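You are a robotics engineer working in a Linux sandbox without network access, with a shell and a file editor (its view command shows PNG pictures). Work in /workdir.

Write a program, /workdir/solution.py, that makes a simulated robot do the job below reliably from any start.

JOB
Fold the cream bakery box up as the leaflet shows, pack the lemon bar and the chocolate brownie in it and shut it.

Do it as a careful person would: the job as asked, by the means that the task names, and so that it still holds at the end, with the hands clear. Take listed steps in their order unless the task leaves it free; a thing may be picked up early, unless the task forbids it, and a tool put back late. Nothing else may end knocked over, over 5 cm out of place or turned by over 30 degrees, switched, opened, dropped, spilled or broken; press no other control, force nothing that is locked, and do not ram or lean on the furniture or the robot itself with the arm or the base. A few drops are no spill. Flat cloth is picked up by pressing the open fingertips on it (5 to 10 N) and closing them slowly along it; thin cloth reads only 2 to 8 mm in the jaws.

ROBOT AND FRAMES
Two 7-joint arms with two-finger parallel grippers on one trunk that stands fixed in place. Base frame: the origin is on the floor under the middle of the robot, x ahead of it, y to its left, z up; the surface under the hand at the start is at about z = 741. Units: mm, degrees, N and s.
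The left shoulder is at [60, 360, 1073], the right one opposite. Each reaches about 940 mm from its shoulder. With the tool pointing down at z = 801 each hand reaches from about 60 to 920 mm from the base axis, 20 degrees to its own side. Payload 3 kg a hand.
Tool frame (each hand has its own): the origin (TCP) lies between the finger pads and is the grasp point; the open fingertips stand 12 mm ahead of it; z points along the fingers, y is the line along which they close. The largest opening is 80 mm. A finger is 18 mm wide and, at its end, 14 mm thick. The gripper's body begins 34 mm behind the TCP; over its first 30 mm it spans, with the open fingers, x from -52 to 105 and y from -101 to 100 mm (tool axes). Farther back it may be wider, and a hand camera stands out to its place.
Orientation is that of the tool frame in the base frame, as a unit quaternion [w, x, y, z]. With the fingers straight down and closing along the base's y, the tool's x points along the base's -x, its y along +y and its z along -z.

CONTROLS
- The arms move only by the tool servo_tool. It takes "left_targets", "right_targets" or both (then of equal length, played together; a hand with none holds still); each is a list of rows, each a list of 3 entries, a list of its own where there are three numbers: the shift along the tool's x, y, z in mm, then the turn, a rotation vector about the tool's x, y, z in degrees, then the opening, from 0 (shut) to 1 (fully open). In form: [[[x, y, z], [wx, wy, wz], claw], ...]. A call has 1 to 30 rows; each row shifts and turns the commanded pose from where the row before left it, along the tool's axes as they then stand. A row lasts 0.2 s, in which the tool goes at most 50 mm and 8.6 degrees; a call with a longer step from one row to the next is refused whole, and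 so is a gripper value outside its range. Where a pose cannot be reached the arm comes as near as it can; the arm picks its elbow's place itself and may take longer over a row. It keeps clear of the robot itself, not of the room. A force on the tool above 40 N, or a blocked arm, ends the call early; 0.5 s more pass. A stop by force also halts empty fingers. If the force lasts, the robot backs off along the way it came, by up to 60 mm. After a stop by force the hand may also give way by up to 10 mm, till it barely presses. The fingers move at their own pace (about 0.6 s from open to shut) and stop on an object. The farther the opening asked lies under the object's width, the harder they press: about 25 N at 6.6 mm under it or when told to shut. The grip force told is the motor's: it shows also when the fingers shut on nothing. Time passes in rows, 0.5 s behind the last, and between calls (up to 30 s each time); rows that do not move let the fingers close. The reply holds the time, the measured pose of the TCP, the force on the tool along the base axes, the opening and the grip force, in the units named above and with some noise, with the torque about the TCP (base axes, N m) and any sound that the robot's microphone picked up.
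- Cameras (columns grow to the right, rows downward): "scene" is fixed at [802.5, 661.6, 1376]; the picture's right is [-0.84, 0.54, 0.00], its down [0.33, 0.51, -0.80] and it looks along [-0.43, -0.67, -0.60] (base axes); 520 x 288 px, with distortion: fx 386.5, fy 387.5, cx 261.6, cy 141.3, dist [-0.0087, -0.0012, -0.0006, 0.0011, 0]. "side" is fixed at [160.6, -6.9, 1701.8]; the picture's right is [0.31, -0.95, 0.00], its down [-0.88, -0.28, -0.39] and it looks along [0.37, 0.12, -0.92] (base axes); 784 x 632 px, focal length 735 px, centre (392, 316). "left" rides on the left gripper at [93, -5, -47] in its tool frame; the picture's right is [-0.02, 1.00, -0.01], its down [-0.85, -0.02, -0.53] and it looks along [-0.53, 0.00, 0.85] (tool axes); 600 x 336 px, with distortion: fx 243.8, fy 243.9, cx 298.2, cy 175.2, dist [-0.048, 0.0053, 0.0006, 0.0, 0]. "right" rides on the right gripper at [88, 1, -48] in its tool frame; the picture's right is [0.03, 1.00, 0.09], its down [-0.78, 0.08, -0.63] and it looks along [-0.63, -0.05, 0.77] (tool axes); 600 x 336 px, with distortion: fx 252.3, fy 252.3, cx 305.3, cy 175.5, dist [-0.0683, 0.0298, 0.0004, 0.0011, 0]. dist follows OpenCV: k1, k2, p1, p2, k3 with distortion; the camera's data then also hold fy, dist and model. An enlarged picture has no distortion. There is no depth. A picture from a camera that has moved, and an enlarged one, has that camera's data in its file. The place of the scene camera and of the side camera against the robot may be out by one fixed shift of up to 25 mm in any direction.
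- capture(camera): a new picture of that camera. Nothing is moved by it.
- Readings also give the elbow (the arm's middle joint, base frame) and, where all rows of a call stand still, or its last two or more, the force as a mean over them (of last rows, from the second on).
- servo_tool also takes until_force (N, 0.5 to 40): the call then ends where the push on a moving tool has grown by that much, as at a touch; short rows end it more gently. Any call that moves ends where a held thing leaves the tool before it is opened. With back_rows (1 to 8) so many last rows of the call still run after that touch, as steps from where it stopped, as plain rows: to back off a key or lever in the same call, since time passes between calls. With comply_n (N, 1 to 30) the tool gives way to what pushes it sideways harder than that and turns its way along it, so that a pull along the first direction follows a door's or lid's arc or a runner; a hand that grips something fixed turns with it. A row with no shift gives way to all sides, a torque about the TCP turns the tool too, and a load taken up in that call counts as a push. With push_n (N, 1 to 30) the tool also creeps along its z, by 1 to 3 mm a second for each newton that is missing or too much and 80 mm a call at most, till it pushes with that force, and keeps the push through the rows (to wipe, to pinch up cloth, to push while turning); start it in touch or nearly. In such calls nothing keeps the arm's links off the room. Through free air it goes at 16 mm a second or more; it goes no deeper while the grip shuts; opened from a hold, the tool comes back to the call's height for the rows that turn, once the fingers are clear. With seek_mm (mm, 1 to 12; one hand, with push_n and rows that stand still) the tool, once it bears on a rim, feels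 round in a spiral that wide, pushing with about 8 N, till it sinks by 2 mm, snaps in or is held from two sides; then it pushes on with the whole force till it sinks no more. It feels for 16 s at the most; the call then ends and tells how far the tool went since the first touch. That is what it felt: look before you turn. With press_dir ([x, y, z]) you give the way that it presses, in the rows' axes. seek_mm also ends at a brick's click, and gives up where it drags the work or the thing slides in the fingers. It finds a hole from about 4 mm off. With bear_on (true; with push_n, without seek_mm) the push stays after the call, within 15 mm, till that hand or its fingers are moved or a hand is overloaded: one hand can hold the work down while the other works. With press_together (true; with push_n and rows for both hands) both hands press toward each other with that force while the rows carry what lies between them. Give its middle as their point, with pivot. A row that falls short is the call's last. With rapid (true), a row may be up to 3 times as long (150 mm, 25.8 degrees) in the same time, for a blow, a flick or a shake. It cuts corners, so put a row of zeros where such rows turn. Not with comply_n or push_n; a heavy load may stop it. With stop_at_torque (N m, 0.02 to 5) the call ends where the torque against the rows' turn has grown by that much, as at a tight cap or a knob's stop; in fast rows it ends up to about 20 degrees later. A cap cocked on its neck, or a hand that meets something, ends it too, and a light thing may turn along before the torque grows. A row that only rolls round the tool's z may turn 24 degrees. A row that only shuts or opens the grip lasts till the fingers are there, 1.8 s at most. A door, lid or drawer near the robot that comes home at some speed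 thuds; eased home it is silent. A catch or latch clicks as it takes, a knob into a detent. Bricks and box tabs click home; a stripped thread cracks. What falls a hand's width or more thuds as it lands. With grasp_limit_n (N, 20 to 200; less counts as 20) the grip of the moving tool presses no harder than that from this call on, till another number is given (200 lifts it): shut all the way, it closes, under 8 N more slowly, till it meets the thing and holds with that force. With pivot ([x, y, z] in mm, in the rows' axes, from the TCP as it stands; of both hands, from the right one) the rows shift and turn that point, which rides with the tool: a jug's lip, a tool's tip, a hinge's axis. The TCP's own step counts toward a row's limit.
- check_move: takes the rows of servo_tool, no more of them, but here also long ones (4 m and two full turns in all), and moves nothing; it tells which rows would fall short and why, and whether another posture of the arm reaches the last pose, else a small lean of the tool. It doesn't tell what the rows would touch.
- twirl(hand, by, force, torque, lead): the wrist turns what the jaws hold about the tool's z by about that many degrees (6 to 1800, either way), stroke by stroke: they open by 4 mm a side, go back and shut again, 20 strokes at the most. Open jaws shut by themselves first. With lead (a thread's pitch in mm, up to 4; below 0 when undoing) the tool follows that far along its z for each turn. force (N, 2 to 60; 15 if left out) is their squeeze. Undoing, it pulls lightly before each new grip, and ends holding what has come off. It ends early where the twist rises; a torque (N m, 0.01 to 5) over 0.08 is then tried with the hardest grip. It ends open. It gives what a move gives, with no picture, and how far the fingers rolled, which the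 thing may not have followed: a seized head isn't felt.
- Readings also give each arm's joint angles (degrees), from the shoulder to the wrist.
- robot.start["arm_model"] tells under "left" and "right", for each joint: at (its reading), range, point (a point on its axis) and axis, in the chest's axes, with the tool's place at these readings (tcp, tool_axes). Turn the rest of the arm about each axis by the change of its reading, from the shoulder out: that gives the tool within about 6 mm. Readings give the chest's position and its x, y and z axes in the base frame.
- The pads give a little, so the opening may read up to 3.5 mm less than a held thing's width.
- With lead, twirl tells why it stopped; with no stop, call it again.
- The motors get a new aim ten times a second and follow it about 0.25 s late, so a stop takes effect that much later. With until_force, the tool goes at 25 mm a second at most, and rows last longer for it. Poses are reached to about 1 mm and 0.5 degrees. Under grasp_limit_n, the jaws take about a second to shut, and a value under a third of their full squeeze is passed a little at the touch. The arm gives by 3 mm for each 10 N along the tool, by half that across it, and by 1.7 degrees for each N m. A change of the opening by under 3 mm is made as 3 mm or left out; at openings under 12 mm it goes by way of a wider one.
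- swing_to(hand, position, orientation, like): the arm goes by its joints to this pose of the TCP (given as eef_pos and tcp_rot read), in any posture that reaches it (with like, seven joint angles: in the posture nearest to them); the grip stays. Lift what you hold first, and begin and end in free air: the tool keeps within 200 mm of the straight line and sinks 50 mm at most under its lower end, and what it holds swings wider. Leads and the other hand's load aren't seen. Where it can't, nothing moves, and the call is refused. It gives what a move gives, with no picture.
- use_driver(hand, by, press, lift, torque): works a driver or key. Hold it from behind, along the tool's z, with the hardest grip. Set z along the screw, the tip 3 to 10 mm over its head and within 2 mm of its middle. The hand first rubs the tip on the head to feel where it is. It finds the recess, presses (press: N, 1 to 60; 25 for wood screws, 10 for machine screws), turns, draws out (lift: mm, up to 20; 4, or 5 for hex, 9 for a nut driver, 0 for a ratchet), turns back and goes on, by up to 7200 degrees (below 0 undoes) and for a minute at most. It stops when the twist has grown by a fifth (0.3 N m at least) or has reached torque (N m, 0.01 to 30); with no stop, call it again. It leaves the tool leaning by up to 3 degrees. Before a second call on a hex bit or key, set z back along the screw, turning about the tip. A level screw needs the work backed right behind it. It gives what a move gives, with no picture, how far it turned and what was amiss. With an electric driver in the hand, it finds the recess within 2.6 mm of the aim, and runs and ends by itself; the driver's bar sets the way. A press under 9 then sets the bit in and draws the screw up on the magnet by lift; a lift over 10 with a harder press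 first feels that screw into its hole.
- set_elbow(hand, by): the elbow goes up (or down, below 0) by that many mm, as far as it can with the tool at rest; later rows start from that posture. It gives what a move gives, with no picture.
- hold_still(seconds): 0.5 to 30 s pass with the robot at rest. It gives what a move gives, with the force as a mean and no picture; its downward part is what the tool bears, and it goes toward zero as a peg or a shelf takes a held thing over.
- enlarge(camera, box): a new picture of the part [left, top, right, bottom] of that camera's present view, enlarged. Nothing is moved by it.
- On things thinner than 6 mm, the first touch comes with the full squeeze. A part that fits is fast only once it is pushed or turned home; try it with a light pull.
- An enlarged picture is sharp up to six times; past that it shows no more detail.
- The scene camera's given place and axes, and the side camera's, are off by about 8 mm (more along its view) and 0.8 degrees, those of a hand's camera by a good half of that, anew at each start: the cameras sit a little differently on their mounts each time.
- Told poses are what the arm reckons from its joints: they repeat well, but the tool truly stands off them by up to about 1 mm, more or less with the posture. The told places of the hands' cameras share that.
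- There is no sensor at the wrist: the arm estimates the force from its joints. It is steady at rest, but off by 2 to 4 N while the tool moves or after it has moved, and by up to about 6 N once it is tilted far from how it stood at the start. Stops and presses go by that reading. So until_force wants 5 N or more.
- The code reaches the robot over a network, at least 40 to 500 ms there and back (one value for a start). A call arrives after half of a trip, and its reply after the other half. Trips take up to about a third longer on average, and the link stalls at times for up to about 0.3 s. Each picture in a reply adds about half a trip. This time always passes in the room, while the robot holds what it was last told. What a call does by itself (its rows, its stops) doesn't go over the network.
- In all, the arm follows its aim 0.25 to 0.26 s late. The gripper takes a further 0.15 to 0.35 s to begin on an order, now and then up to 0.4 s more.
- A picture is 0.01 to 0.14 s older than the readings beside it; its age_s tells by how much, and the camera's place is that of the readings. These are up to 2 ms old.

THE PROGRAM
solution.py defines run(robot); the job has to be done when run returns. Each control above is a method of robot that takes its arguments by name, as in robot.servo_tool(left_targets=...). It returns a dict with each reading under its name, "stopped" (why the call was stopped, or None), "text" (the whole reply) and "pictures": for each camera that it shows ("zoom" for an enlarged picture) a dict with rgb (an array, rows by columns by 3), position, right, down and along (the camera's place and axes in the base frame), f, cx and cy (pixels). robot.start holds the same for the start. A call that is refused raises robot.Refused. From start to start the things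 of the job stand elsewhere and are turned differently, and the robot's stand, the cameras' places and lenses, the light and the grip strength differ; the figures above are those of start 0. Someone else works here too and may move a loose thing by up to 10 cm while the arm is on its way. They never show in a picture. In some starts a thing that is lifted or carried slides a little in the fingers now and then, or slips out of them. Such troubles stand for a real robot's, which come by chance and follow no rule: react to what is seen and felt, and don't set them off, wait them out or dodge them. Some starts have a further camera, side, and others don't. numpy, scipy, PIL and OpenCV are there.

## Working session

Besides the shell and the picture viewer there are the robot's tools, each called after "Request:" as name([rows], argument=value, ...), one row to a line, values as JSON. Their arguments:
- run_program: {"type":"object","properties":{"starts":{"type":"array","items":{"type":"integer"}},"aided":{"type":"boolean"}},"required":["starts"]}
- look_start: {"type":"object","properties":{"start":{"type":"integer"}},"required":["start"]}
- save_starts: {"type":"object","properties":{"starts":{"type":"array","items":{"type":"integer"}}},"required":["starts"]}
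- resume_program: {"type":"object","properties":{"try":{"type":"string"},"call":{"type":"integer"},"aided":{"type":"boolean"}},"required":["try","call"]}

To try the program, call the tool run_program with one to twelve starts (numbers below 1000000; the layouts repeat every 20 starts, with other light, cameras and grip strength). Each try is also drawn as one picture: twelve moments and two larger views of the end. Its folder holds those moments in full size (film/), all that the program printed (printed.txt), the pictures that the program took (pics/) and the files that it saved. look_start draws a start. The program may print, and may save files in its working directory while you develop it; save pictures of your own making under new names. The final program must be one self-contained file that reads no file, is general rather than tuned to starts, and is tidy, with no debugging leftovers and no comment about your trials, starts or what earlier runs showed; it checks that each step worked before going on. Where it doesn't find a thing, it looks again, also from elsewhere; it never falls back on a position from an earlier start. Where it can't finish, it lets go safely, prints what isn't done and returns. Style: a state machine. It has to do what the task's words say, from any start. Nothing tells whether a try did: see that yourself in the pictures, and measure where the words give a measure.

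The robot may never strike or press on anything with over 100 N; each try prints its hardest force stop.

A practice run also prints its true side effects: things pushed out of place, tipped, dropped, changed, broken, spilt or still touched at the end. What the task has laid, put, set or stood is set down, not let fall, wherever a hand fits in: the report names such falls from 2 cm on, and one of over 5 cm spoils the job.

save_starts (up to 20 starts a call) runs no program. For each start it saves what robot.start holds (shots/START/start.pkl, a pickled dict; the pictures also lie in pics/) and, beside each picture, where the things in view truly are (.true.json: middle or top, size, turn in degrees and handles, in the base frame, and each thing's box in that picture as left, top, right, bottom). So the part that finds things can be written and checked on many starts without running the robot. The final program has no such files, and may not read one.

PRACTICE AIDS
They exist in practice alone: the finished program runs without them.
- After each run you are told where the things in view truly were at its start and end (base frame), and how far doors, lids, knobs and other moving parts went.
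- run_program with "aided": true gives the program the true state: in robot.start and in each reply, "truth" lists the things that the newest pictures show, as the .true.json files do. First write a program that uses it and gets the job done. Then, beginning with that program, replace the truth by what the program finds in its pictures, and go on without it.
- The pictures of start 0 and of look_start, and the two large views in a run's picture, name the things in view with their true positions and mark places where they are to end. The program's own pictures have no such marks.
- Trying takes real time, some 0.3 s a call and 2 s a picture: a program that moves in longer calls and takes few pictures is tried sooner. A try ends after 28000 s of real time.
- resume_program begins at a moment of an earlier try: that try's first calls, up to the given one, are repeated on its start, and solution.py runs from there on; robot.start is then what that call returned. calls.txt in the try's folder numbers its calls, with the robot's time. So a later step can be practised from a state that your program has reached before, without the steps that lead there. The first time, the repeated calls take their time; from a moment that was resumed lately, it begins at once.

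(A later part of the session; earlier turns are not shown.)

```bash
cd /workdir && cat src/f_job.py
```

```text
# ------------------------------------------------------------------ the job

GRIP_HEIGHT = 8.0         # of the fingertips above the foot of a bar
CARRY = 58.0              # height of a carried bar's foot


def family(name):
    """A panel and all that hang on it."""
    return [name] + [n for child, panel in PANELS.items() if panel[0] == name for n in family(child)]


def lid_point(back, lid, s, inward=0.0):
    """(v, z) of the point `s` along the lid from its crease and `inward` off its middle plane."""
    a = back + lid
    return np.array([-76.5 - 42.8 * cos(back) - s * cos(a) + inward * sin(a), 1.5 + 42.8 * sin(back) + s * sin(a) + inward * cos(a)])


def in_reach(hand, xy, z, R):
    """The tool pose nearest to this one that the arm reaches with ease."""
    out = np.subtract(xy, SHOULDERS[hand])
    return pose([*(SHOULDERS[hand] + out * np.clip(norm(out), REACH[0] + 25, REACH[1] - 10) / norm(out)), z], R)


class Job:
    """The states' work.  Each state checks its result and raises Trouble if it is not there."""

    def __init__(self, robot):
        self.arms = Arms(robot)
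        self.place = None     # x, y, yaw of the box and the table's height
        self.folds = {}       # angle of each crease, as last seen
        self.bent = {}        # how far each crease was last bent over
        self.table = None
        self.bars = {}        # x, y, yaw, z, length, width, height of each bar, as last seen
        self.packed = []
        self.doubtful = []    # creases that the present state moves

    # ---- helpers: moving in the box frame

    def at(self, p, R, tip=TIP):
        """Tool pose that puts the tool point `tip` at p, with p and R in the box frame."""
        return placed(*self.place) @ pose(np.subtract(p, R @ tip), R)

    def rise(self, *hands, to=HOVER):
        for hand in hands:
            self.arms.rise(hand, self.place[3] + to + TIP[2])

    def let_go(self):
        """Free both hands after a failure; either may have to wait for the other."""
        arms, table = self.arms, 760 if self.place is None else self.place[3]
        for hand in HANDS * 2:
            with suppress(Trouble, arms.robot.Refused):
                if arms.squeeze(hand) > 1:
                    arms.grip(hand, min(80, arms.width(hand) + 10))
                arms.rise(hand, table + HOVER + 60, step=10)

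    def holder(self, p, R, z=HOVER, opening=80, finger=1):
        """Waypoint with one corner of one fingertip over p: a corner slides without chatter."""
        corner = (9, finger * (opening / 2 + FINGER), TIP[2])
        return self.at([*p, z], R @ rot("x", 4 * finger) @ rot("y", -4), corner), opening

    def press(self, hand, depth, surface=CARD):
        """Bring a hovering holder straight down and lean on the card."""
        above = self.arms.aim[hand]
        self.arms.go(hand, shifted(above, [0, 0, surface + 6 - HOVER]), step=20)
        if hand == RIGHT:
            self.arms.spread_elbow(hand, stray=3)
        self.arms.land(hand, shifted(above, [0, 0, surface - depth - HOVER]))

    def stroke(self, hand, crease, offset, yaw, tip, length):
        _, origin, out, _ = PANELS[crease]
        box = placed(*self.place)
        frame = box @ placed(*np.add(origin, offset), np.degrees(np.arctan2(out[1], out[0])), 0)
        return Stroke(self.arms, hand, frame, box[:3, :3] @ down(yaw), tip, length)

    # ---- helpers: looking

    def look(self, *creases, v=0.0):
        """Find the box from above, and measure its folds; those named may stand at any angle."""
        self.rise(*HANDS)
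        for height in (190, 330):
            centre = apply(placed(*self.place), [0, v, height])
            self.arms.hover(**{hand: (in_reach(hand, centre[:2] + [40 * s, -130 * s], centre[2], down(90 * s - 45)), 80)
                               for s, hand in HAND_ON.items()})
            views = [self.arms.view(hand) for hand in HANDS]
            if self.fit_box(views, creases):
                return views
        raise Trouble("the box was not found")

    def fit_box(self, views, creases):
        folds, shape = dict(self.folds), box_shape(self.folds)
        sure = ~shape.part([name for crease in creases for name in family(crease)])
        places = [search(views, shape, p, 10, 4, 2.5, sure) for p in (self.place, search(views, shape, self.place, 130, 36, 10, sure))]
        place = max(places, key=lambda p: scores(views, shape, p, only=sure).item())
        for crease in creases:
            def support(angle):
                turned = box_shape({**folds, crease: angle}, sharp=())
                return scores(views, turned, place, blur=1.0, only=turned.part([crease])).item()
            folds[crease] = max(np.arange(0, 135, 3.0), key=support)
        moved = [name for name in PANELS if folds.get(name) or folds.get(PANELS[name][0])]
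        sharp = [name for name in folds if folds[name] > 40]

        def model(q):
            return box_shape(dict(zip(moved, q[3:])), sharp), placed(*q[:3], place[3])

        q = snap(views, model, [*place[:3], *[folds.get(name, 0) for name in moved]], [4, 4, 2] + [8] * len(moved))
        place = np.r_[q[:3], place[3]]
        if scores(views, model(q)[0], place).item() < SEEN:
            return False
        self.place, self.folds = place, dict(zip(moved, q[3:]))
        return True

    def angle(self, crease):
        return self.folds.get(crease, 0.0)

    # ---- helpers: sliding the box to where a step has room

    def make_room(self, needs, *later):
        """Slide the box until `needs` are met, where possible to a place that also suits the later steps."""
        for _ in range(4):
            have = self.table.margin(needs, self.place)
            for n in range(len(later), -1, -1):
                all_needs = sum(later[:n], needs)
                goal = self.table.best_place(all_needs, self.place, 240, np.arange(-66, -14, 3), 35)
                if self.table.margin(all_needs, goal) > 12:
                    break
            if have > min(8, self.table.margin(needs, goal) - 8):
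                return
            self.slide(goal)
        if self.table.margin(needs, self.place) < -20:
            raise Trouble("there is no room to work")

    def slide(self, goal):
        """Press on the box with one finger of each hand and draw it along."""
        flat = self.angle("front") < 10
        spots = {LEFT: (0, 100 if flat else 45), RIGHT: (0, -112)}
        outline = BLANK if self.angle("front") < 70 else TRAY
        way = (goal - self.place[:3]) * [1.03, 1.03, 1.1]
        places = [self.table.best_place(outline, p, 48, [p[2]], 8) for p in self.place[:3] + np.linspace(0, way, 9)[1:]]
        self.arms.hover(**{hand: self.holder(spots[hand], down(90 * s + (goal[2] - self.place[2]) * (1 if flat else 0.5)))
                           for s, hand in HAND_ON.items()})
        for hand in HANDS:
            self.press(hand, 4.5)
        self.arms.move({hand: [shifted(self.arms.aim[hand], apply(placed(*p, self.place[3]) - placed(*self.place), [*spots[hand], 0]))
                               for p in places] for hand in HANDS}, step=3)
        self.place = np.r_[goal, self.place[3]]
        self.look(v=-40)

    # ---- states

    def survey(self):
        """Find the blank, feel the table's height, correct the hand cameras and map the table."""
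        arms, blank, views = self.arms, box_shape({}), []
        for tilt in (22, 0):
            arms.hover(**{hand: (pose([450, -40 - 210 * s, 1130], rot("y", tilt) @ DOWN), 80) for s, hand in HAND_ON.items()})
            views += [arms.view(hand) for hand in HANDS]
        place = search(views, blank, search(views, blank, [550, -120, -15, 741], 260, 70, 10), 12, 5, 3)
        self.place = snap(views, lambda q: (blank, placed(*q)), place, [10, 10, 3, 10])
        if scores(views, blank, self.place, blur=4).item() < SEEN:
            raise Trouble("the flat box was not found")
        centre = apply(placed(*self.place), [0, -60, 270])
        for yaw in (80, 170):
            arms.hover(**{hand: in_reach(hand, centre[:2] - [0, 140 * s], centre[2], down(s * yaw)) for s, hand in HAND_ON.items()})
            views += [arms.view(hand) for hand in HANDS]
        self.feel_table()

        def model(q):
            arms.mounts.update(left=q[3:9], right=q[9:])
            return blank, placed(*q[:3], self.place[3])

        start, slack = np.r_[self.place[:3], np.zeros(12)], [10, 10, 2] + [5, 5, 10, 0.6, 0.6, 0.6] * 2
        self.place[:3] = snap(views, model, start, slack, WIDE_WINDOWS)[:3]
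        if min(scores([view], blank, self.place).item() for view in views[4:]) < SEEN:
            raise Trouble("the cameras disagree about the box")
        self.table = Tabletop(views, self.place)
        self.look(v=-40)

    def feel_table(self):
        self.arms.hover(left=shifted(self.arms.aim[LEFT], [0, 60, 0]), right=self.holder((0, -30), down(45 - self.place[2]))[0])
        above = self.arms.aim[RIGHT]
        self.arms.go(RIGHT, shifted(above, [0, 0, 24 - HOVER]), step=15)
        for _ in range(15):
            self.arms.land(RIGHT, shifted(self.arms.aim[RIGHT], [0, 0, -3.5]))
            if self.arms.lag(RIGHT)[2] > 2.5:
                self.place[3] += self.arms.measured(RIGHT)[2, 3] - above[2, 3] + HOVER - CARD
                return self.rise(RIGHT)
        raise Trouble("the table was not felt")

    def fold(self, crease, stroke, holder, rest, over, dwell):
        """Stand a panel up while the other hand holds its parent down.  It springs back to about `rest`."""
        other, self.doubtful = HANDS[stroke.hand == LEFT], [crease]
        if crease in self.bent and self.angle(crease) > 0.6 * rest:
            over = self.bent[crease] + min(20, (rest - self.angle(crease)) / 0.6)
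        self.arms.hover(**{stroke.hand: stroke.above(), other: holder})
        stroke.land()
        self.press(other, 9)
        if self.angle(crease) < 12:
            stroke.lift_edge()
        self.bent[crease] = min(over, 176)
        stroke.bend(self.bent[crease], dwell)
        self.rise(stroke.hand, other)
        self.folds[crease] = rest

    def fold_side(self, s):
        self.make_room(FOR_SIDES, FOR_EARS + FOR_FRONT)
        stroke = self.stroke(HAND_ON[s], ("side", s), (0, -35 * s), 90 * s, OUTER, 43.1)
        self.fold(("side", s), stroke, self.holder((-15 * s, 44 * s), down(-90 * s)), rest=88, over=156, dwell=10)
        self.folds.update({("ear", s, e): -20 for e in (-1, 1)})
        self.look(("side", s))
        if self.angle(("side", s)) < 81:
            raise Trouble("the side does not stand")

    def fold_ear(self, s, e):
        """Sweep the ear inward with the inner finger, then pinch it against the side to set the crease."""
        self.make_room(FOR_EARS, FOR_FRONT)
        arms, hand, other, r = self.arms, HAND_ON[s], HAND_ON[-s], 47 if e > 0 else 41
        self.doubtful = [("ear", s, e)]

        def finger(x, y, opening, z=13, lean=0, swing=0):
            """x, y: from the ear's crease to the finger's leading corner, inward and toward the ear."""
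            R = rot("z", -swing * (s == e == 1)) @ rot("y", s * lean) @ down(90 * s)
            return self.at([s * (81.5 - x), e * (73.5 + y), z], R, (9 * s * e, opening / 2 + FINGER, TIP[2])), opening

        def sweep(a, *rest):
            return finger(r * sin(a), r * cos(a) + 1.5 * sin(a), *rest)

        hold = (-60 * s, 150 * s) if s == e else (-35 * s, 54 * s)
        arms.hover(**{hand: finger(-34, r - 5, 30, HOVER, 9, 40), other: self.holder(hold, down(-90 * s))})
        self.press(other, 8)
        arms.go(hand, finger(-34, r - 5, 30, 15, 9, 40), step=20)
        arms.go(hand, finger(-11, r, 30, 15, 9, 35), *[sweep(a, 30, 15 + a / 15, 9, 27 - 0.6 * a) for a in (0, 15, 30, 45)], step=6)
        arms.go(hand, *[sweep(a, 60, 16) for a in (60, 75, 90)], finger(41, -15, 60), finger(41, -20, 40), step=4.5)
        arms.go(hand, finger(41, -20, 40), finger(34, -33, 24), finger(27.5, -38, 15), step=2.5)
        arms.go(hand, finger(41, -15, 55), finger(41, 15, 60), finger(41, 15, 60, HOVER), step=15)
        self.folds["ear", s, e] = 86
        self.look(("ear", s, e))
        if self.angle(("ear", s, e)) < 72:
            raise Trouble("the ear does not stay in")

    def fold_front(self):
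        """Crease the knee, stand the front wall up, roll it over the ears and squeeze the tabs into their slots."""
        self.make_room(FOR_FRONT)
        arms, stroke = self.arms, self.stroke(LEFT, "front", (0, 0), 0, (0, -21, 12), 91.5)
        self.doubtful = ["front", "inner"]

        def pad(x, z, opening, tilt, depth=0.0):
            R = stroke.frame[:3, :3] @ rot("y", tilt) @ down(-90)
            return pose(apply(stroke.frame, [x, 0, z]) - R @ [0, -opening / 2 - depth, TIP[2]], R), opening

        def inner_wall(front, knee, r):
            a = front + knee
            return np.array([43.5 * cos(front) + r * cos(a) + 1.5 * sin(a) - 1, 1.5 + 43.5 * sin(front) + r * sin(a) - 1.5 * cos(a)])

        arms.hover(left=stroke.above(), right=self.holder((0, -50), down(90)))
        stroke.land()
        self.press(RIGHT, 9)
        stroke.lift_edge()
        arms.go(LEFT, *[pad(*inner_wall(10 + 8 * t, 5 + 65 * t, 48) - [0, 7], 14, 0, FINGER) for t in np.linspace(0, 1, 12)], step=4)
        arms.go(LEFT, *[pad(*inner_wall(20 + 68 * t, 70, 39), 14 + 30 * t, 18 * t, FINGER) for t in np.linspace(0, 1, 15)], step=3, turn=3)
        arms.go(LEFT, pad(-30, 49, 40, 18), pad(-32, 44, 37, 15), pad(-31, 36, 35, 12), step=2, turn=3)
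        self.rise(RIGHT)
        arms.go(RIGHT, self.at([130, -110, HOVER], down(90)))
        arms.go(LEFT, pad(-28, 26, 31, 6), pad(-26, 17, 28, 0), pad(-25, 10, 26, 0), step=2, turn=3)
        arms.go(LEFT, pad(-21, 12, 22, 0), pad(-10.5, 12.5, 12, 0), step=2)
        arms.grip(LEFT, 0)
        for tilt in (-6, 6, -10, 10, 0):
            if arms.width(LEFT) > 11:
                arms.go(LEFT, pad(-10.5, 12.5, 12, tilt)[0], turn=2)
        squeezed = arms.width(LEFT)
        arms.grip(LEFT, 24)
        self.folds.update(front=89, rim=82, inner=97)
        self.look("front")
        if not 6 < squeezed < 11 or self.angle("front") < 80:
            raise Trouble("the tabs are not in their slots")

    def fold_wing(self, s):
        """The wings are left springy: their pressure on the sides is what holds the lid shut."""
        self.make_room(FOR_WINGS, FOR_FLAP + FOR_LID)
        stroke = self.stroke(HAND_ON[s], ("wing", s), (0, -203 - 25 * s), 90 * s, OUTER, 34.4)
        self.fold(("wing", s), stroke, self.holder((-15 * s, -203 + 54 * s), down(-90 * s)), rest=56, over=108, dwell=0.5)
        self.look(("wing", s), v=-110)
        if self.angle(("wing", s)) < 46:
            raise Trouble("the wing does not stay up")

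    def fold_flap(self):
        self.make_room(FOR_FLAP, FOR_LID)
        stroke = self.stroke(RIGHT, "flap", (35, 0), 180, (0, -21, 12), 33.8)
        self.fold("flap", stroke, self.holder((-44, -210), down(0), opening=60, finger=-1), rest=96, over=166, dwell=10)
        self.look("flap", v=-130)
        if self.angle("flap") < 89:
            raise Trouble("the flap does not stand")
```

```bash
cd /workdir && cat src/f_pack.py src/g_job2.py src/h_run.py harness.py
```

```text
    def look_for_bars(self, wanted):
        """Look from two sides where the bars were last seen, then farther round and on the way to the box."""
        last = np.mean([self.bars[name][:2] if name in self.bars else self.table.bars_at for name in wanted], 0)
        size = np.mean([bar[4:] for bar in self.bars.values()] or [BAR], 0)
        for centre, height, reach in ((last, 210, 130), (last, 320, 190), ((last + self.place[:2]) / 2, 300, 190), (self.place[:2], 250, 130)):
            views = []
            for yaw in (-170, -70):
                self.arms.hover(left=(in_reach(LEFT, centre + 40 * down(yaw)[:2, 0], self.place[3] + height, down(yaw)), 80))
                views.append(self.arms.view(LEFT))
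            bars = find_bars(views, centre, reach, self.place[3] + np.array([2, BOARD + 1]), size)
            self.bars.update(bars)
            if all(name in bars for name in wanted):
                return
        raise Trouble("the " + " or the ".join(wanted) + " was not found")

    def finger_room(self, name, offset):
        """Room between the other bar and the fingers that hold this one `offset` off its middle."""
        bar = self.bars[name]
        fingers = apply(placed(*bar[:4]), [(offset + x, s * (bar[5] / 2 + FINGER), 0) for x in (-9, 0, 9) for s in (-1, 1)])
        return min([20] + [distance(fingers, other) for other in self.bars.values() if other is not bar])

    def in_box(self, bar):
        return apply(inv(placed(*self.place)), footprint(bar)).reshape(-1, 3)

    def pack_bar(self):
        """Move the bar that is easier to take into the box, with a grip too light to dent it."""
        self.make_room(FOR_LID)
        arms, wanted = self.arms, [name for name in (LEMON, BROWNIE) if name not in self.packed]
        arms.hover(right=in_reach(RIGHT, self.place[:2] + [20, -270], self.place[3] + 230, down(45)))
        self.look_for_bars(wanted)
        name, offset = max(((name, offset) for name in wanted for offset in (0, -10, 10)),
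                           key=lambda grasp: min(self.finger_room(*grasp), 4 if grasp[1] else 20))
        bar = self.bars[name]
        width, foot = bar[5] + 1, BOARD if bar[3] - self.place[3] > 0.6 * BOARD else 0
        yaw = self.place[2] - 90 + wrap(bar[2] - self.place[2] + 80, 180) + 10

        def over_bar(z):
            return pose([*apply(placed(*bar[:4]), [offset, 0, 0])[:2], self.place[3] + z + TIP[2]], down(yaw))

        arms.go(LEFT, over_bar(HOVER))
        arms.go(LEFT, over_bar(foot + bar[6] + 25), opening=width + np.clip(self.finger_room(name, offset), 6, 16), step=12)
        arms.wait(0.5)
        if scores([arms.view(LEFT)], block_shape(bar[4:]), bar[:4], blur=1.5).item() < SEEN:
            raise Trouble(f"the {name} is no longer where it was")
        arms.go(LEFT, over_bar(foot + GRIP_HEIGHT), step=6)
        self.grip_softly(width)
        arms.go(LEFT, over_bar(CARRY + GRIP_HEIGHT), step=8)
        self.check_load(name)
        u = -35.0
        for other in self.packed:
            taken = self.in_box(self.bars[other])[:, 0]
            u = max(35, taken.max() + width / 2 + 17) if taken.mean() < 0 else min(-35, taken.min() - width / 2 - 17)
        middle = apply(inv(arms.aim[LEFT]), [*bar[:2], self.place[3] + CARRY])
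        arms.go(LEFT, self.at([u, -3, CARRY], down(-90), middle), step=12, turn=4)
        self.check_load(name)
        arms.go(LEFT, self.at([u, -3, CARD + 1.5], down(-90), middle), step=4)
        arms.grip(LEFT, arms.opening[LEFT] + 6)
        arms.rise(LEFT, self.place[3] + 70, step=5)
        views = self.look(v=-20)
        seen = find_bars(views, self.place[:2], 60, [self.place[3] + CARD + 1], bar[4:])
        self.bars.update(seen)
        if name not in seen or (abs(self.in_box(seen[name])[:, :2] + [0, 4]) > [73, 67]).any():
            raise Trouble(f"the {name} does not lie in the box")
        self.packed.append(name)

    def grip_softly(self, width):
        """Close a little further each time; the jaws make small steps only by way of a wider opening."""
        arms, T = self.arms, self.arms.aim[LEFT]
        for opening in width - np.arange(0, 6, 0.5):
            arms.go(LEFT, *[(T, opening + 3.6)] * 2, *[(T, opening)] * 5)
            if arms.squeeze(LEFT) > 3:
                return
        raise Trouble("nothing is between the fingers")

    def check_load(self, name):
        if self.arms.squeeze(LEFT) < 0.8:
            raise Trouble(f"the {name} is not in the fingers")

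    def raise_lid(self):
        """Pinch the far wing and swing the lid up about the floor's back crease, which sets that crease."""
        self.make_room(FOR_LID)
        arms = self.arms

        def pinch(back, inward=22.5, u=77):
            return self.at([u, *lid_point(back, 0, 96, inward)], rot("x", 15 - back) @ down(90), (0, 0, 0))

        arms.hover(right=(pinch(0, HOVER, 84), 56), left=self.holder((-55, 81), down(-90)))
        self.press(LEFT, 9, surface=46.5)
        arms.go(RIGHT, pinch(0, u=84), step=10)
        arms.go(RIGHT, (pinch(0), 24), step=1.5)
        arms.grip(RIGHT, 0)
        arms.go(RIGHT, *map(pinch, np.linspace(0, 65, 24)), step=12)
        arms.wait(3)
        arms.go(RIGHT, *map(pinch, np.linspace(65, 28, 8)), step=20)
        arms.grip(RIGHT, 60)
        arms.go(RIGHT, pinch(28, 80))
        self.folds.update(back=26)

    def lower_lid(self):
        """Push the lid over with the right hand's body, then squeeze the wings in and lead them into the tray."""
        arms, opening = self.arms, 26

        def push(back, lid, below=18):
            p = lid_point(back, lid, 143.2 - below, -1.5) if back + lid >= 90 else lid_point(back, lid, 143.2, -1.5) - [0, below]
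            return self.at([108, *p], down(90), (-24, opening / 2 + FINGER, -34))

        def palm(s, lid, u, lean=14, lift=0):
            """The palm lies on the lid's corner, with the inner fingertip at u."""
            corner = lid_point(90, lid, 144.7, -1.5) + [-4, lift]
            contact = (0, opening / 2 + FINGER + (u - 78 + 49 * sin(lean)) / cos(lean), -37)
            return self.at([s * 78, *corner], rot("y", s * lean) @ down(90 * s), contact)

        def palms(*points, step):
            arms.move({hand: [palm(s, *p) for p in points] for s, hand in HAND_ON.items()}, step=step)

        start, behind = push(22, 0), -20 * placed(*self.place)[:3, 1]
        arms.go(RIGHT, shifted(start, [0, 0, 120]), shifted(start, behind + [0, 0, 80]), opening=opening, step=20)
        arms.spread_elbow(RIGHT)
        arms.go(RIGHT, shifted(start, behind), start, step=20)
        arms.go(RIGHT, *[push(*p) for p in ((30, 2), (40, 8), (50, 10), (62, 12), (75, 14), (87, 20), (90, 34))], step=6)
        arms.go(RIGHT, push(90, 36, 0), palm(1, 36, 108, 0), palm(1, 36, 106), step=4, turn=3)
        self.rise(LEFT, to=70)
        arms.go(LEFT, (self.at([-160, 72, 90], down(-90)), opening), palm(-1, 36, 160, lift=6), palm(-1, 36, 106, lift=4), step=15, turn=3)
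        palms((36, 92), (36, 71), step=2)
        palms((44, 71), (52, 71), (60, 71), step=3)
        palms((60, 100), (60, 108, 14, 15), step=4)
        palms((60, 140, 14, 70), step=10)
        self.folds.update({"back": 90, "lid": 61, ("wing", -1): 86, ("wing", 1): 86})
        self.look("lid")

    def shut_lid(self):
        """One finger stands as a shoehorn on the front wall while the other hand presses the lid down."""
        arms = self.arms

        def horn(v, z):
            return self.at([-45, v, z], rot("x", -30) @ down(-90) @ rot("x", 3), (-9, 47, TIP[2]))

        def thumb(lid, lift=0):
            return self.at([30, *lid_point(90, lid, 115, -1.5) + [0, lift]], down(90) @ rot("x", 4) @ rot("y", 2), (-9, 54, TIP[2]))

        arms.go(LEFT, self.at([-110, 110, 150], down(-90), OUTER), horn(100, 66), horn(78, 58), step=15, opening=80)
        arms.go(LEFT, horn(64, 56), step=2)
        arms.land(LEFT, horn(64, 49))
        arms.go(RIGHT, thumb(60, 25), step=15, opening=80)
        arms.go(RIGHT, thumb(68), step=4)
        arms.go(RIGHT, thumb(74), thumb(81), step=2)
        arms.go(LEFT, horn(66, 58), horn(110, 80), self.at([-200, 120, HOVER], down(-90)), step=15)
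        arms.go(RIGHT, thumb(88), thumb(91.5), step=2)
        arms.go(RIGHT, thumb(90, 10), step=2)
        self.folds.update(lid=90)
        self.look("lid")


# ------------------------------------------------------------------ the state machine

STATES = {
    "find the box": (Job.survey,),
    "fold the near side": (Job.fold_side, -1),
    "fold the far side": (Job.fold_side, 1),
    "fold the far front ear": (Job.fold_ear, 1, 1),
    "fold the far back ear": (Job.fold_ear, 1, -1),
    "fold the near front ear": (Job.fold_ear, -1, 1),
    "fold the near back ear": (Job.fold_ear, -1, -1),
    "lock the front wall": (Job.fold_front,),
    "fold the near wing": (Job.fold_wing, -1),
    "fold the far wing": (Job.fold_wing, 1),
    "fold the flap": (Job.fold_flap,),
    "pack the first bar": (Job.pack_bar,),
    "pack the second bar": (Job.pack_bar,),
    "raise the lid": (Job.raise_lid,),
    "lower the lid": (Job.lower_lid,),
    "shut the lid": (Job.shut_lid,),
}
TRIES = 2


def enter(job, state):
    """Do a state's work and return the next state."""
    work, *arguments = STATES[state]
    order = list(STATES) + [None]
    return work(job, *arguments) or order[order.index(state) + 1]


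def run(robot):
    job, state, failures = Job(robot), next(iter(STATES)), dict.fromkeys(STATES, 0)
    while state:
        try:
            if failures[state] and job.table:
                job.look(*job.doubtful)
            state = enter(job, state)
        except (Trouble, robot.Refused) as trouble:
            failures[state] += 1
            print(f"Could not {state}: {trouble}.")
            job.let_go()
            if failures[state] == TRIES:
                break


# ---- dev harness
import pickle as _pk, sys as _sys, glob as _glob, time as _time, traceback as _tb
_sys.path.insert(0,'/workdir');import arm as _arm
_log=open('log.txt','w')
def log(*a): print(*a,file=_log,flush=True)
np.set_printoptions(precision=1,suppress=True,linewidth=200)
_K={'left side':('side',1),'right side':('side',-1),'left front ear':('ear',1,1),'right front ear':('ear',-1,1),'left back ear':('ear',1,-1),'right back ear':('ear',-1,-1),'front wall':'front','wall top':'rim','inner wall':'inner','back wall':'back','lid':'lid','lid flap':'flap','left lid wing':('wing',1),'right lid wing':('wing',-1)}
_nm=lambda k:k[:2] if isinstance(k,str) else k[0][0]+''.join('+' if x>0 else '-' for x in k[1:])
_fm=lambda v,n=1:','.join(f'{x:.{n}f}' for x in v)
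class _Stop(BaseException): pass
class _P:
    def __init__(s,r):
        s._r=r;s.start=dict(r.start);s.Refused=r.Refused;s.n=0;s.job=None;s.truth={};s.now={};s.last={};s.t=r.start['time_s']
        s.start.setdefault('arm_model',None);s.state=''
    def tplace(s):
        b=s.truth.get('cream bakery box')
        return None if b is None else np.array([*b['centre'][:2],wrap(b['yaw']+180),b['centre'][2]-1.5])
    def tf(s): return {v:s.truth[k]['now'] for k,v in _K.items() if k in s.truth}
    def __getattr__(s,name):
        def call(**kw):
            r=getattr(s._r,name)(**kw);s.n+=1;s.t=r.get('time_s',s.t)
            s.now={t['name'].replace('cream bakery box ',''):t for t in r.get('truth',[])};s.truth.update(s.now)
            f=_sys._getframe(1);st=[]
            while f.f_code.co_name not in('enter','_run','run'):
                if f.f_code.co_name not in('go','move','<listcomp>'): st.append(f'{f.f_code.co_name}:{f.f_lineno-f.f_code.co_firstlineno}')
                f=f.f_back
            j=s.job;a=j.arms;t=f"{s.n} {name[:5]} {'<'.join(st[:2])}"
            if name=='capture':
                h=kw['camera'];c=dict(r['pictures'][h]);c['rgb']=cv2.imencode('.png',np.asarray(c['rgb']))[1]
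                _pk.dump(dict(n=s.n,pic=c,hand=h,tool=a.measured(h),o=a.width(h),truth=dict(s.truth),state=s.state,mounts=dict(a.mounts),place=None if j.place is None else j.place.copy(),folds=dict(j.folds),tplace=s.tplace(),tf=s.tf(),by=st),open('views.pkl','ab'))
                return r
            a.reading=r;B=inv(placed(*j.place)) if j.place is not None else np.eye(4)
            for h in HANDS:
                if h+'_targets' in kw or kw.get('hand')==h or norm(a.lag(h))>1:
                    t+=f" {h[0].upper()}({_fm((B@a.measured(h))[:3,3],0)}) e({_fm(B[:3,:3]@a.lag(h))}) F({_fm(B[:3,:3]@r[h+'_force'],0)}) w{a.width(h):.1f}/{a.opening[h]:.1f}/{a.squeeze(h):.1f}"
            if name=='hold_still' and a.squeeze(LEFT)>0.2: t+=f" Lw{a.width(LEFT):.1f}/{a.opening[LEFT]:.1f}/{a.squeeze(LEFT):.1f}"
            if name=='swing_to': t+=' j'+_fm(r[kw['hand']+'_joint angles'],0)
            g=_arm.gap(r['left_joint angles'],r['right_joint angles'])
            if g[0]<45 and not {g[1],g[2]}<={'m7','hand','box','cam'}: t+=f" !gap{g} j3 {r['left_joint angles'][2]} {r['right_joint angles'][2]}"
            cur={_nm(k):round(v) for k,v in s.tf().items()}
            if s.tplace() is not None: cur['box']=_fm(s.tplace()[:3],0)+f"t{s.truth['cream bakery box']['tilt']}"
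            for k in('lemon bar','chocolate brownie'):
                if k in s.truth: b=s.truth[k];cur[k[:3]]=_fm([*b['centre'],b['yaw'],b['tilt']],0)
            t+=' '+' '.join(f'{k}={v}' for k,v in cur.items() if s.last.get(k,0)!=v);s.last=cur
            for l in r['text'].split('\n'):
                if any(w in l for w in('heard','short','could not')): t+=' !'+l[:160]
            if r['stopped']: t+=' !STOP '+r['stopped'][:110]
            log(t);return r
        return call
_run,_enter,_fit=run,enter,Job.fit_box
def _fitlog(j,views,creases):
    p=j.arms.robot;t=_time.time();ok=_fit(j,views,creases);tp=p.tplace();tf=p.tf()
    log('# fit',ok,_fm(j.place),'' if tp is None else 'err '+_fm(j.place-tp),'s%.2f'%scores(views,box_shape(j.folds),j.place).item(),' '.join(f'{_nm(k)}={v:.0f}'+(f'/{tf[k]:.0f}' if k in tf else '') for k,v in j.folds.items()),'%.1fs'%(_time.time()-t));return ok
Job.fit_box=_fitlog
def enter(job,state):
    p=job.arms.robot;a=job.arms
    if p.job is None:
        p.job=job
        if p.t>0:
            for f in sorted(_glob.glob('/workdir/runs/*/state_*.pkl'))[::-1]:
                if abs(float(f.split('_')[-1][:-4])-p.t)<4:
                    d=_pk.load(open(f,'rb'))
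                    if all(np.allclose(d['pos'][h],p.start[h+'_eef_pos'],atol=1) for h in HANDS):
                        tb=Tabletop.__new__(Tabletop);vars(tb).update(d['table']);vars(job).update(d['job'],table=tb);vars(a).update(d['arms']);state=RESUME_STATE or d['state'];p.n=d['n'];p.truth=d['truth'];log('# resumed',f);break
            else: raise _Stop
    p.state=state;log(f'# == {state} (call {p.n}, t {p.t:.0f})')
    if job.table is not None:
        _pk.dump(dict(n=p.n,state=state,truth=p.truth,pos={h:a.reading[h+'_eef_pos'] for h in HANDS},table={k:v for k,v in vars(job.table).items() if k!='cells'},job={k:v for k,v in vars(job).items() if k not in('arms','table')},arms={k:v for k,v in vars(a).items() if k not in('robot','reading')}),open(f'state_{p.n}_{p.t:.1f}.pkl','wb'))
    if state==STOP_AT:
        EXTRA(job);raise _Stop
    try: return _enter(job,state)
    except Exception as e:
        log('# TROUBLE',repr(e),[f'{f.name}' for f in _tb.extract_tb(e.__traceback__)][2:],a.reading['left_joint angles'],a.reading['right_joint angles']);raise
def run(robot):
    try: _run(_P(robot))
    except _Stop: pass
STOP_AT=RESUME_STATE=None
EXTRA=lambda job:None
```

```bash
cd /workdir && cat arm.py && cat x1.py && ls runs | tail -8 && cat runs/058*/log.txt | tail -40 | cut -c1-260
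```

```text
import numpy as np,pickle
from scipy.spatial.transform import Rotation as Rot
AM=pickle.load(open('/workdir/shots/0/start.pkl','rb'))['arm_model']
def rot(ax,a): return Rot.from_euler(ax,a,degrees=True).as_matrix()
DOWN=np.diag([-1.,1,-1])
def pose(p,R=np.eye(3)):
    T=np.eye(4);T[:3,:3]=R;T[:3,3]=p;return T
def rodr(a,t):
    K=np.array([[0,-a[2],a[1]],[a[2],0,-a[0]],[-a[1],a[0],0]]);return np.eye(3)+np.sin(t)*K+(1-np.cos(t))*K@K
def fk(h,q):
    m=AM[h];T=np.eye(4);P=[];A=[]
    for p,a,d in zip(np.array(m['point']),np.array(m['axis']),np.radians(np.array(q)-m['at'])):
        P.append(T[:3,:3]@p+T[:3,3]);A.append(T[:3,:3]@a)
        R=rodr(a/np.linalg.norm(a),d);T=T@pose(p-R@p,R)
    return T@pose(m['tcp'],np.array(m['tool_axes']).T),np.array(P),np.array(A)
def ik(h,T,j3,q0=None):
    "T in chest frame"
    sg=1 if h=='left' else -1
    d=T[:2,3]-[60,360*sg];b=-sg*np.degrees(np.arctan2(d[1],d[0]))
    yaw=np.degrees(np.arctan2(-T[1,0],-T[0,0]));j7=(b+sg*yaw+225)%360-225
    q=np.array([b-j3*0.8,25,j3,125,-j3*0.7,30,j7]) if q0 is None else np.array(q0,float)
    q[2]=j3;free=[0,1,3,4,5,6];lo,hi=np.array(AM[h]['range']).T
    for i in range(40):
        X,P,A=fk(h,q)
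        e=np.r_[(T-X)[:3,3]/300,Rot.from_matrix(T[:3,:3]@X[:3,:3].T).as_rotvec()]
        if np.abs(e).max()<1e-3: return q
        J=np.r_[np.cross(A,X[:3,3]-P).T/300,A.T][:,free]
        dq=np.degrees(np.linalg.solve(J.T@J+1e-4*np.eye(6),J.T@e));q[free]+=dq/max(1,np.abs(dq).max()/20);q=np.clip(q,lo,hi)
def balls(h,q):
    X,P,A=fk(h,q);S,E3,E,W=P[0],P[2],P[3],P[4];f=A[4]*np.sign(A[4]@(W-E));y=A[5]*SIDE;z=X[:3,2];t=X[:3,3];ty=X[:3,1];tx=X[:3,0]
    segs=[('up',S,E3,60),('el',E-60*A[3],E+60*A[3],58),('fa',E,W-270*f,58),('fa',W-270*f,W-200*f,56),('fb',W-200*f+40*y,W+85*y,45),('w',W-10*y,W+70*y,48),
      ('m7',t-245*z,t-140*z,48),('hand',t-66*z-72*ty,t-66*z+72*ty,33),('box',t-60*z-30*tx-25*ty,t-60*z-30*tx+25*ty,24),('cam',t-55*z+90*tx-25*ty,t-55*z+90*tx+25*ty,20)]
    C=[];N=[]
    for n,a,b,r in segs:
        k=int(np.linalg.norm(b-a)/20)+2;C+=[np.c_[np.linspace(a,b,k),np.full(k,r)]];N+=[n]*k
    return np.vstack(C),N
SIDE=1
def gap(ql,qr,hands=False):
    a,na=balls('left',ql);b,nb=balls('right',qr)
    D=np.linalg.norm(a[:,None,:3]-b[None,:,:3],axis=2)-a[:,None,3]-b[None,:,3]
    H=('hand','box','cam')
    if not hands: D[np.ix_(np.isin(na,H),np.isin(nb,H))]=999
    i,j=np.unravel_index(D.argmin(),D.shape);return round(D[i,j]),na[i],nb[j]
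STOP_AT='fold the near side'
def EXTRA(job):
    job.make_room(FOR_SIDES, FOR_EARS + FOR_FRONT)
    log('# margins',[int(job.table.margin(n,job.place)) for n in(FOR_SIDES,FOR_EARS,FOR_FRONT)])
    T=job.arms.robot.truth;c=np.add(T['lemon bar']['centre'],T['chocolate brownie']['centre'])/2
    for yaw in(-180,-90,0):
        job.arms.hover(left=in_reach(LEFT,c[:2]+down(yaw)[:2,0]*35,job.place[3]+200,down(yaw)));job.arms.view(LEFT)
056_start23
056_start24
056_start25
056_start31
056_start38
056_start39
057_start15
058_start15
# resumed /workdir/runs/057_start15/state_144_292.5.pkl
# == fold the near back ear (call 144, t 293)
145 servo hover:2<fold_ear:15 L(-147,-119,117) e(-0.6,-0.3,-0.3) F(2,2,0) w30.0/30.0/0.2 R(113,-142,127) e(-0.1,-0.2,0.3) F(1,-2,-2) w79.5/80.0/0.0 s+=86 s-=86 e++=84 e-+=85 e+-=86 e--=-13 box=440,-120,-28t0 lem=476,185,755,-126,0 cho=375,212,755,-85,0
146 hold_ wait:1<hover:5 
147 servo press:3<fold_ear:16 R(113,-142,26) e(-0.1,-0.0,0.2) F(0,-0,-2) w79.5/80.0/0.1 !gap(13, 'hand', 'fb') j3 5.6 3.2 
148 swing spread_elbow:13<press:5 R(113,-142,25) e(0.3,0.1,-0.2) F(1,-1,-2) w79.5/80.0/0.1 j-12,25,10,148,-51,3,-15 
149 swing spread_elbow:13<press:5 R(113,-142,25) e(0.2,-0.2,-0.1) F(-0,-1,-1) w79.5/80.0/0.1 j-20,26,17,147,-61,6,-7 
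150 servo land:4<press:6 R(113,-141,18) e(-0.1,0.4,6.6) F(4,-1,26) w78.5/80.0/0.0 
151 servo fold_ear:17 L(-146,-118,23) e(-0.5,0.6,0.2) F(2,1,0) w30.0/30.0/0.1 R(113,-142,18) e(-0.2,0.4,6.5) F(4,-1,26) w78.4/80.0/0.0 
152 servo fold_ear:18 L(-83,-113,26) e(-0.1,-0.4,0.3) F(0,-1,0) w29.8/30.0/0.1 R(113,-142,18) e(-0.2,0.4,6.5) F(4,-1,27) w78.5/80.0/0.3 s-=89 e--=46
153 servo fold_ear:19 L(-74,-63,25) e(0.1,-0.3,0.2) F(0,-0,-2) w40.1/40.0/0.5 R(113,-142,18) e(-0.2,0.4,6.5) F(4,-1,26) w78.5/80.0/0.1 s-=85 e--=126
154 servo fold_ear:20 L(-76,-45,25) e(-0.7,-0.7,0.4) F(2,1,-0) w14.8/15.0/0.1 R(113,-141,18) e(-0.2,0.5,6.5) F(4,-1,26) w78.5/80.0/0.0 s-=90 e--=162
155 servo fold_ear:21 L(-85,-97,122) e(-0.2,0.3,0.2) F(1,1,-3) w59.6/60.0/0.0 R(113,-141,18) e(-0.2,0.5,6.5) F(4,-1,26) w78.5/80.0/0.0 s-=86 e--=86 box=440,-119,-28t0
156 servo rise:2<rise:2 R(113,-142,122) e(0.1,-0.2,-0.2) F(-1,-2,0) w79.5/80.0/0.1 !gap(-1, 'm7', 'fb') j3 15.8 57.0 box=439,-119,-28t0
157 servo hover:2<look:5 L(-86,-80,128) e(10.1,-176.6,-62.3) F(3,2,-1) w62.6/80.0/0.0 R(107,-127,144) e(11.8,-30.5,-45.6) F(2,-5,-0) w79.5/80.0/0.0 !gap(16, 'm7', 'fb') j3 16.2 84.7  !left hand out of reach, approached as far as the arm can: row 1 (row 1: the 
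# TROUBLE Trouble('a hand fell short of its aim') ['fold_ear', 'look', 'hover', 'move'] [46.1, 24.1, 16.2, 121.5, -11.2, 35.8, -48.8] [-79.5, 11.9, 84.7, 153.5, -28.2, 24.0, -26.3]
158 servo rise:2<let_go:7 L(-86,-80,170) e(-0.4,-0.2,0.1) F(2,2,-2) w79.6/80.0/0.0 !gap(15, 'm7', 'fb') j3 17.9 84.7 
159 servo rise:2<let_go:7 R(107,-127,171) e(-0.2,0.5,0.7) F(-2,-1,-0) w79.5/80.0/0.0 !gap(19, 'm7', 'fb') j3 17.9 101.4 
160 servo hover:2<look:5 L(-95,97,190) e(0.2,0.4,0.2) F(1,1,-2) w79.6/80.0/0.0 R(96,-96,190) e(0.1,0.9,-0.2) F(-1,-2,0) w79.5/80.0/0.0 
161 swing spread_elbow:13<hover:4 L(-96,96,190) e(0.2,-0.3,0.4) F(2,2,-2) w79.6/80.0/0.0 j42,4,4,139,-0,37,-89 
162 swing spread_elbow:13<hover:4 R(96,-97,190) e(-0.1,-0.3,0.0) F(-2,-0,1) w79.5/80.0/0.0 j-85,28,97,147,-42,45,-0 
163 hold_ wait:1<hover:5 
# fit True 439.3,-120.4,-27.8,730.7 err 0.3,-1.4,0.2,-0.8 s0.82 s-=89/86 e-+=86/85 e--=86/86 s+=87/86 e++=83/84 e+-=86/86 0.9s
# == find the box (call 165, t 333)
166 servo hover:2<survey:4 L(-126,262,399) e(0.1,0.3,-0.3) F(3,1,-0) w79.6/80.0/0.1 R(70,-110,399) e(-0.1,-0.2,-0.1) F(1,-3,2) w79.5/80.0/0.1 
167 swing spread_elbow:13<hover:4 L(-126,262,399) e(0.4,0.2,-0.1) F(2,3,-2) w79.6/80.0/0.0 j21,-9,1,118,8,92,21 
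168 hold_ wait:1<hover:5 
171 servo hover:2<survey:4 L(-126,262,400) e(-0.1,0.4,0.3) F(2,1,0) w79.6/80.0/0.0 R(70,-109,400) e(-0.0,0.3,1.0) F(-1,-2,-1) w79.5/80.0/0.0 
172 hold_ wait:1<hover:5 
# TROUBLE Trouble('the flat box was not found') ['survey'] [17.3, -22.2, 7.7, 132.8, 3.0, 69.4, 23.5] [-108.5, 41.0, 134.7, 135.6, -28.2, 77.7, 41.0]
```

```bash
cd /workdir && cat lib.py | head -150 && grep -n "def elbow" -A22 prim.py && grep -n "def park" -A14 prim.py
```

```text
import numpy as np, pickle, cv2
from scipy.spatial.transform import Rotation as Rot
HANDS=('left','right')
def rot(ax,a): return Rot.from_euler(ax,a,degrees=True).as_matrix()
DOWN=np.diag([-1.,1,-1])
def pose(p,R=np.eye(3)):
    T=np.eye(4);T[:3,:3]=R;T[:3,3]=p;return T
def q2R(q): return Rot.from_quat([q[1],q[2],q[3],q[0]]).as_matrix()
def R2q(R):
    q=Rot.from_matrix(R).as_quat(); return [float(q[3]),float(q[0]),float(q[1]),float(q[2])]
_log=open('log.txt','w')
def log(*a):
    print(*a,file=_log,flush=True)
np.set_printoptions(precision=1,suppress=True,linewidth=200)
SHORT={'left side':'Ls','right side':'Rs','left front ear':'Lfe','right front ear':'Rfe','left back ear':'Lbe','right back ear':'Rbe','front wall':'F','wall top':'T','inner wall':'I','back wall':'B','lid':'lid','lid flap':'flap','left lid wing':'Lw','right lid wing':'Rw'}
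def fm(v,n=1): return ','.join(f'{x:.{n}f}' for x in v)
def chain(m,q):
    T=np.eye(4);P=[];A=[]
    for p,a,d in zip(np.array(m['point']),np.array(m['axis']),np.array(q)-m['at']):
        P.append(T[:3,:3]@p+T[:3,3]);A.append(T[:3,:3]@a)
        R=Rot.from_rotvec(a*d,degrees=True).as_matrix();T=T@pose(p-R@p,R)
    return T@pose(m['tcp'],np.array(m['tool_axes']).T),np.array(P),np.array(A)
def posture(m,sg,T,j3):
    d=T[:2,3]-m['point'][0][:2];b=-sg*np.degrees(np.arctan2(d[1],d[0]))
    yaw=np.degrees(np.arctan2(-T[1,0],-T[0,0]))
    q=np.array([b-j3*0.8,25,j3,125,-j3*0.7,30,(b+sg*yaw+225)%360-225]);free=[0,1,3,4,5,6];lo,hi=np.array(m['range']).T
    for i in range(60):
        X,P,A=chain(m,q)
        e=np.r_[(T-X)[:3,3]/300,Rot.from_matrix(T[:3,:3]@X[:3,:3].T).as_rotvec()]
        if np.abs(e).max()<2e-3: return q
        J=np.r_[np.cross(A,X[:3,3]-P).T/300,A.T][:,free]
        dq=np.degrees(np.linalg.solve(J.T@J+1e-4*np.eye(6),J.T@e));q[free]+=dq/max(1,np.abs(dq).max()/20);q=np.clip(q,lo,hi)
class Bump(SystemExit): pass
class Rig:
    def __init__(s,robot):
        s.robot=robot;s.r=robot.start;s.truth={};s.n=0;s.states=[]
        s.cmd={h:s.meas(h) for h in HANDS}
        s.open={h:min(80,s.r[h+'_grip_width']) for h in HANDS}
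        s.B=np.eye(4);s.n=-1
        if s.r['time_s']>0:
            import glob
            for f in sorted(glob.glob('/workdir/runs/*/states.pkl'))[::-1]:
                ok=[st for st in pickle.load(open(f,'rb')) if abs(st['t']-s.r['time_s'])<3 and all(np.allclose(st['pos'][h],s.r[h+'_eef_pos'],atol=1) for h in HANDS)]
                if ok:
                    st=ok[-1];s.cmd,s.open,s.B,s.n=st['cmd'],st['open'],st['B'],st['n']-1;log('resumed',f);break
        s.note(s.r)
        if s.B[2,3]==0:
            if 'cream bakery box' not in s.truth: s.cap('scene')
            s.B=s.truebox()
    def meas(s,h): return pose(s.r[h+'_eef_pos'],q2R(s.r[h+'_tcp_rot']))
    def note(s,r):
        s.n+=1
        if 'left_eef_pos' in r: s.r=r
        for l in r['text'].split('\n'):
            if any(w in l for w in('sound','click','heard','thud')): log('   ',s.n,l[:200])
        s.now={t['name'].replace('cream bakery box ',''):t for t in r.get('truth',[])}
        s.truth.update(s.now)
        s.states.append(dict(cmd=dict(s.cmd),open=dict(s.open),B=s.B.copy(),t=r.get('time_s',s.r['time_s']),n=s.n,pos={h:s.r[h+'_eef_pos'] for h in HANDS}))
        pickle.dump(s.states,open('states.pkl','wb'))
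    def truebox(s):
        b=s.truth['cream bakery box']
        return pose([*b['centre'][:2],b['foot_top_z'][0]],rot('z',b['yaw']+180))
    def ang(s):
        b=s.now.get('cream bakery box')
        return ' '.join(f"{v}={s.now[k]['now']:.0f}" for k,v in SHORT.items() if k in s.now and abs(s.now[k]['now'])>0.5)+(f" box({b['centre'][0]:.0f},{b['centre'][1]:.0f},{b['centre'][2]:.0f},{(b['yaw']+360)%360-180:.0f},t{b['tilt']})" if b else '')
    def show(s,tag,*hands):
        Bi=np.linalg.inv(s.B);t=''
        for h in hands:
            m=s.meas(h)
            t+=f" {h[0].upper()} p({fm((Bi@m)[:3,3])}) e({fm(Bi[:3,:3]@(m-s.cmd[h])[:3,3])}) F({fm(Bi[:3,:3]@s.r[h+'_force'],0)}) w{s.r[h+'_grip_width']:.0f}"
        log(s.n,tag,t,s.ang(),)
    def cap(s,c):
        r=s.robot.capture(camera=c);s.note(r);return r['pictures'][c]
    def swing(s,h,T,**kw):
        s.cmd[h]=T.copy();s.note(s.robot.swing_to(hand=h,position=[float(x) for x in T[:3,3]],orientation=R2q(T[:3,:3]),**kw))
    def hold(s,t): s.note(s.robot.hold_still(seconds=t))
    def play(s,paths,**kw):
        n=max(len(p) for p in paths.values())
        for k in range(0,n,30):
            args={}
            for h,p in paths.items():
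                rows=[]
                for i in range(k,min(n,k+30)):
                    T,o=p[min(i,len(p)-1)]
                    D=np.linalg.inv(s.cmd[h])@T
                    d=np.round(D[:3,3],1);w=np.round(Rot.from_matrix(D[:3,:3]).as_rotvec(degrees=True),1)
                    rows.append([d.tolist(),w.tolist(),float(np.clip(o/80,0,1))])
                    s.cmd[h]=s.cmd[h]@pose(d,Rot.from_rotvec(w,degrees=True).as_matrix());s.open[h]=o
                args[h+'_targets']=rows
            s.note(s.robot.servo_tool(**args,**kw))
            extra=s.r['text'].split('chest axes')[1].split('\n',1)[1:]
            if extra and not s.r['stopped'] and len(extra[0])>45: log('   text:',extra[0][:400])
            if s.r['stopped']:
                log('   stopped:',s.r['stopped'][:130])
                for h in HANDS: s.cmd[h]=s.meas(h)
                if 'left the tool' in s.r['stopped']:
                    i=k+int(s.r['stopped'].split('row ')[1].split()[0].strip(':'))
                    return s.play({h:p[min(i,len(p)-1):] for h,p in paths.items()},**kw)
                if 'until_force' not in kw: s.show('at stop',*HANDS);raise Bump
                return False
            for h in paths:
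                e=np.linalg.inv(s.cmd[h])@s.meas(h)
                if np.linalg.norm(e[:3,3])>14 or Rot.from_matrix(e[:3,:3]).magnitude()>0.09:
                    log('   SHORT',h,e[:3,3],s.r['text'].split('time_s')[0][:400],'|',s.r['text'].split('chest axes')[1][60:]);s.show('short',*HANDS);log(s.r['left_joint angles'],s.r['right_joint angles']);D=np.linalg.inv(e)
                    log(s.robot.check_move(**{h+'_targets':[[D[:3,3].tolist(),Rot.from_matrix(D[:3,:3]).as_rotvec(degrees=True).tolist(),s.open[h]/80]]})['text'][:400]);raise SystemExit
        return True
    def line(s,A,Bp,o0,o1,step=30,turn=7):
        rv=Rot.from_matrix(A[:3,:3].T@Bp[:3,:3]).as_rotvec()
        n=int(max(1,np.ceil(np.linalg.norm((Bp-A)[:3,3])/step),np.ceil(np.degrees(np.linalg.norm(rv))/turn)))
        return [(pose(A[:3,3]+(Bp-A)[:3,3]*k/n,A[:3,:3]@Rot.from_rotvec(rv*k/n).as_matrix()),o0+(o1-o0)*k/n) for k in range(1,n+1)]
    def path(s,h,Ts,o=None,step=30,turn=7):
        A=s.cmd[h];p=[];o0=s.open[h] if o is None else o
        for T in Ts:
            o1=o0
            if isinstance(T,tuple): T,o1=T
            p+=s.line(A,T,o0,o1,step,turn);A=T;o0=o1
        return p
    def go(s,h,*Ts,o=None,step=30,turn=7,**kw):
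        return s.play({h:s.path(h,Ts,o,step,turn)},**kw)
    def grip(s,h,o,**kw): return s.play({h:[(s.cmd[h],o)]*2},**kw)
    def at(s,p,R,tip=(0,0,12)):
        "pose whose tool point `tip` is at p (box frame) with orientation R (box frame)"
        return s.B@pose(np.array(p,float)-R@np.array(tip,float),R)
23:def elbow(g,h,j3=None):
24-    j3=j3 if j3 is not None else 5 if h=='left' else np.interp(np.hypot(*(g.cmd[h][:2,3]-[60,-360])),[340,480],[10,35]);q0=g.r[h+'_joint angles']
25-    if abs(q0[2]-j3)>8:
26-        q=posture(g.robot.start['arm_model'][h] if 'arm_model' in g.robot.start else pickle.load(open('/workdir/shots/0/start.pkl','rb'))['arm_model'][h],1 if h=='left' else -1,shifted(g.cmd[h],-np.array(g.r['chest position'])),j3)
27-        if q is not None: g.swing(h,g.cmd[h],like=q.tolist());log('   elbow',h,q0,g.r[h+'_joint angles'])
28-def hover(g,h,T,**kw): g.go(h,T,**kw);elbow(g,h)
29-def park(g,z=130):
30-    hover(g,'left',g.at([-150,150,z],YAW(-90)));hover(g,'right',g.at([150,-150,z],YAW(90)))
31-def drag(g,x,y,yaw,depth=4,step=3,vs=(100,-110)):
32-    B0=g.B;y0=np.degrees(np.arctan2(B0[1,0],B0[0,0]));pts={'left':(0,vs[0]),'right':(0,vs[1])}
33-    for h,a in zip(HANDS,(-90,90)): hover(g,h,g.at([*pts[h],120],YAW(a+yaw-y0),OUT),o=80)
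34-    for h,a in zip(HANDS,(-90,90)): press(g,h,pts[h],YAW(a+yaw-y0),80,depth=depth)
35-    Bs=[pose(B0[:3,3]+s*np.array([x-B0[0,3],y-B0[1,3],0]),rot('z',y0+s*(yaw-y0))) for s in np.linspace(0,1,7)[1:]]
36-    both(g,{h:[shifted(g.cmd[h],((B-B0)@[*pts[h],0,1])[:3]) for B in Bs] for h in HANDS},step=step);g.show('dragged',*HANDS)
37-    for h in HANDS: rise(g,h)
38-    relocate(g)
39-def both(g,Ts,o=None,step=30,turn=7,**kw):
40-    ps={h:g.path(h,T if isinstance(T,list) else [T],o,step,turn) for h,T in Ts.items()}
41-    return g.play(ps,**kw)
42-def edge_lift(g,h,hold,F,R,tip,L,o,top=65,creep=2,zt=90):
43-    "F: flap frame (x outward, origin on hinge line at table level); R in base frame"
44-    F=F.copy();R=R@rot('x',2*np.sign(tip[1]))@rot('y',1.5 if tip[0]<0 else -1.5)
45-    P=lambda x,z:pose((F@[x,0,z,1])[:3]-R@tip,R)
29:def park(g,z=130):
30-    hover(g,'left',g.at([-150,150,z],YAW(-90)));hover(g,'right',g.at([150,-150,z],YAW(90)))
31-def drag(g,x,y,yaw,depth=4,step=3,vs=(100,-110)):
32-    B0=g.B;y0=np.degrees(np.arctan2(B0[1,0],B0[0,0]));pts={'left':(0,vs[0]),'right':(0,vs[1])}
33-    for h,a in zip(HANDS,(-90,90)): hover(g,h,g.at([*pts[h],120],YAW(a+yaw-y0),OUT),o=80)
34-    for h,a in zip(HANDS,(-90,90)): press(g,h,pts[h],YAW(a+yaw-y0),80,depth=depth)
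35-    Bs=[pose(B0[:3,3]+s*np.array([x-B0[0,3],y-B0[1,3],0]),rot('z',y0+s*(yaw-y0))) for s in np.linspace(0,1,7)[1:]]
36-    both(g,{h:[shifted(g.cmd[h],((B-B0)@[*pts[h],0,1])[:3]) for B in Bs] for h in HANDS},step=step);g.show('dragged',*HANDS)
37-    for h in HANDS: rise(g,h)
38-    relocate(g)
39-def both(g,Ts,o=None,step=30,turn=7,**kw):
40-    ps={h:g.path(h,T if isinstance(T,list) else [T],o,step,turn) for h,T in Ts.items()}
41-    return g.play(ps,**kw)
42-def edge_lift(g,h,hold,F,R,tip,L,o,top=65,creep=2,zt=90):
43-    "F: flap frame (x outward, origin on hinge line at table level); R in base frame"
```

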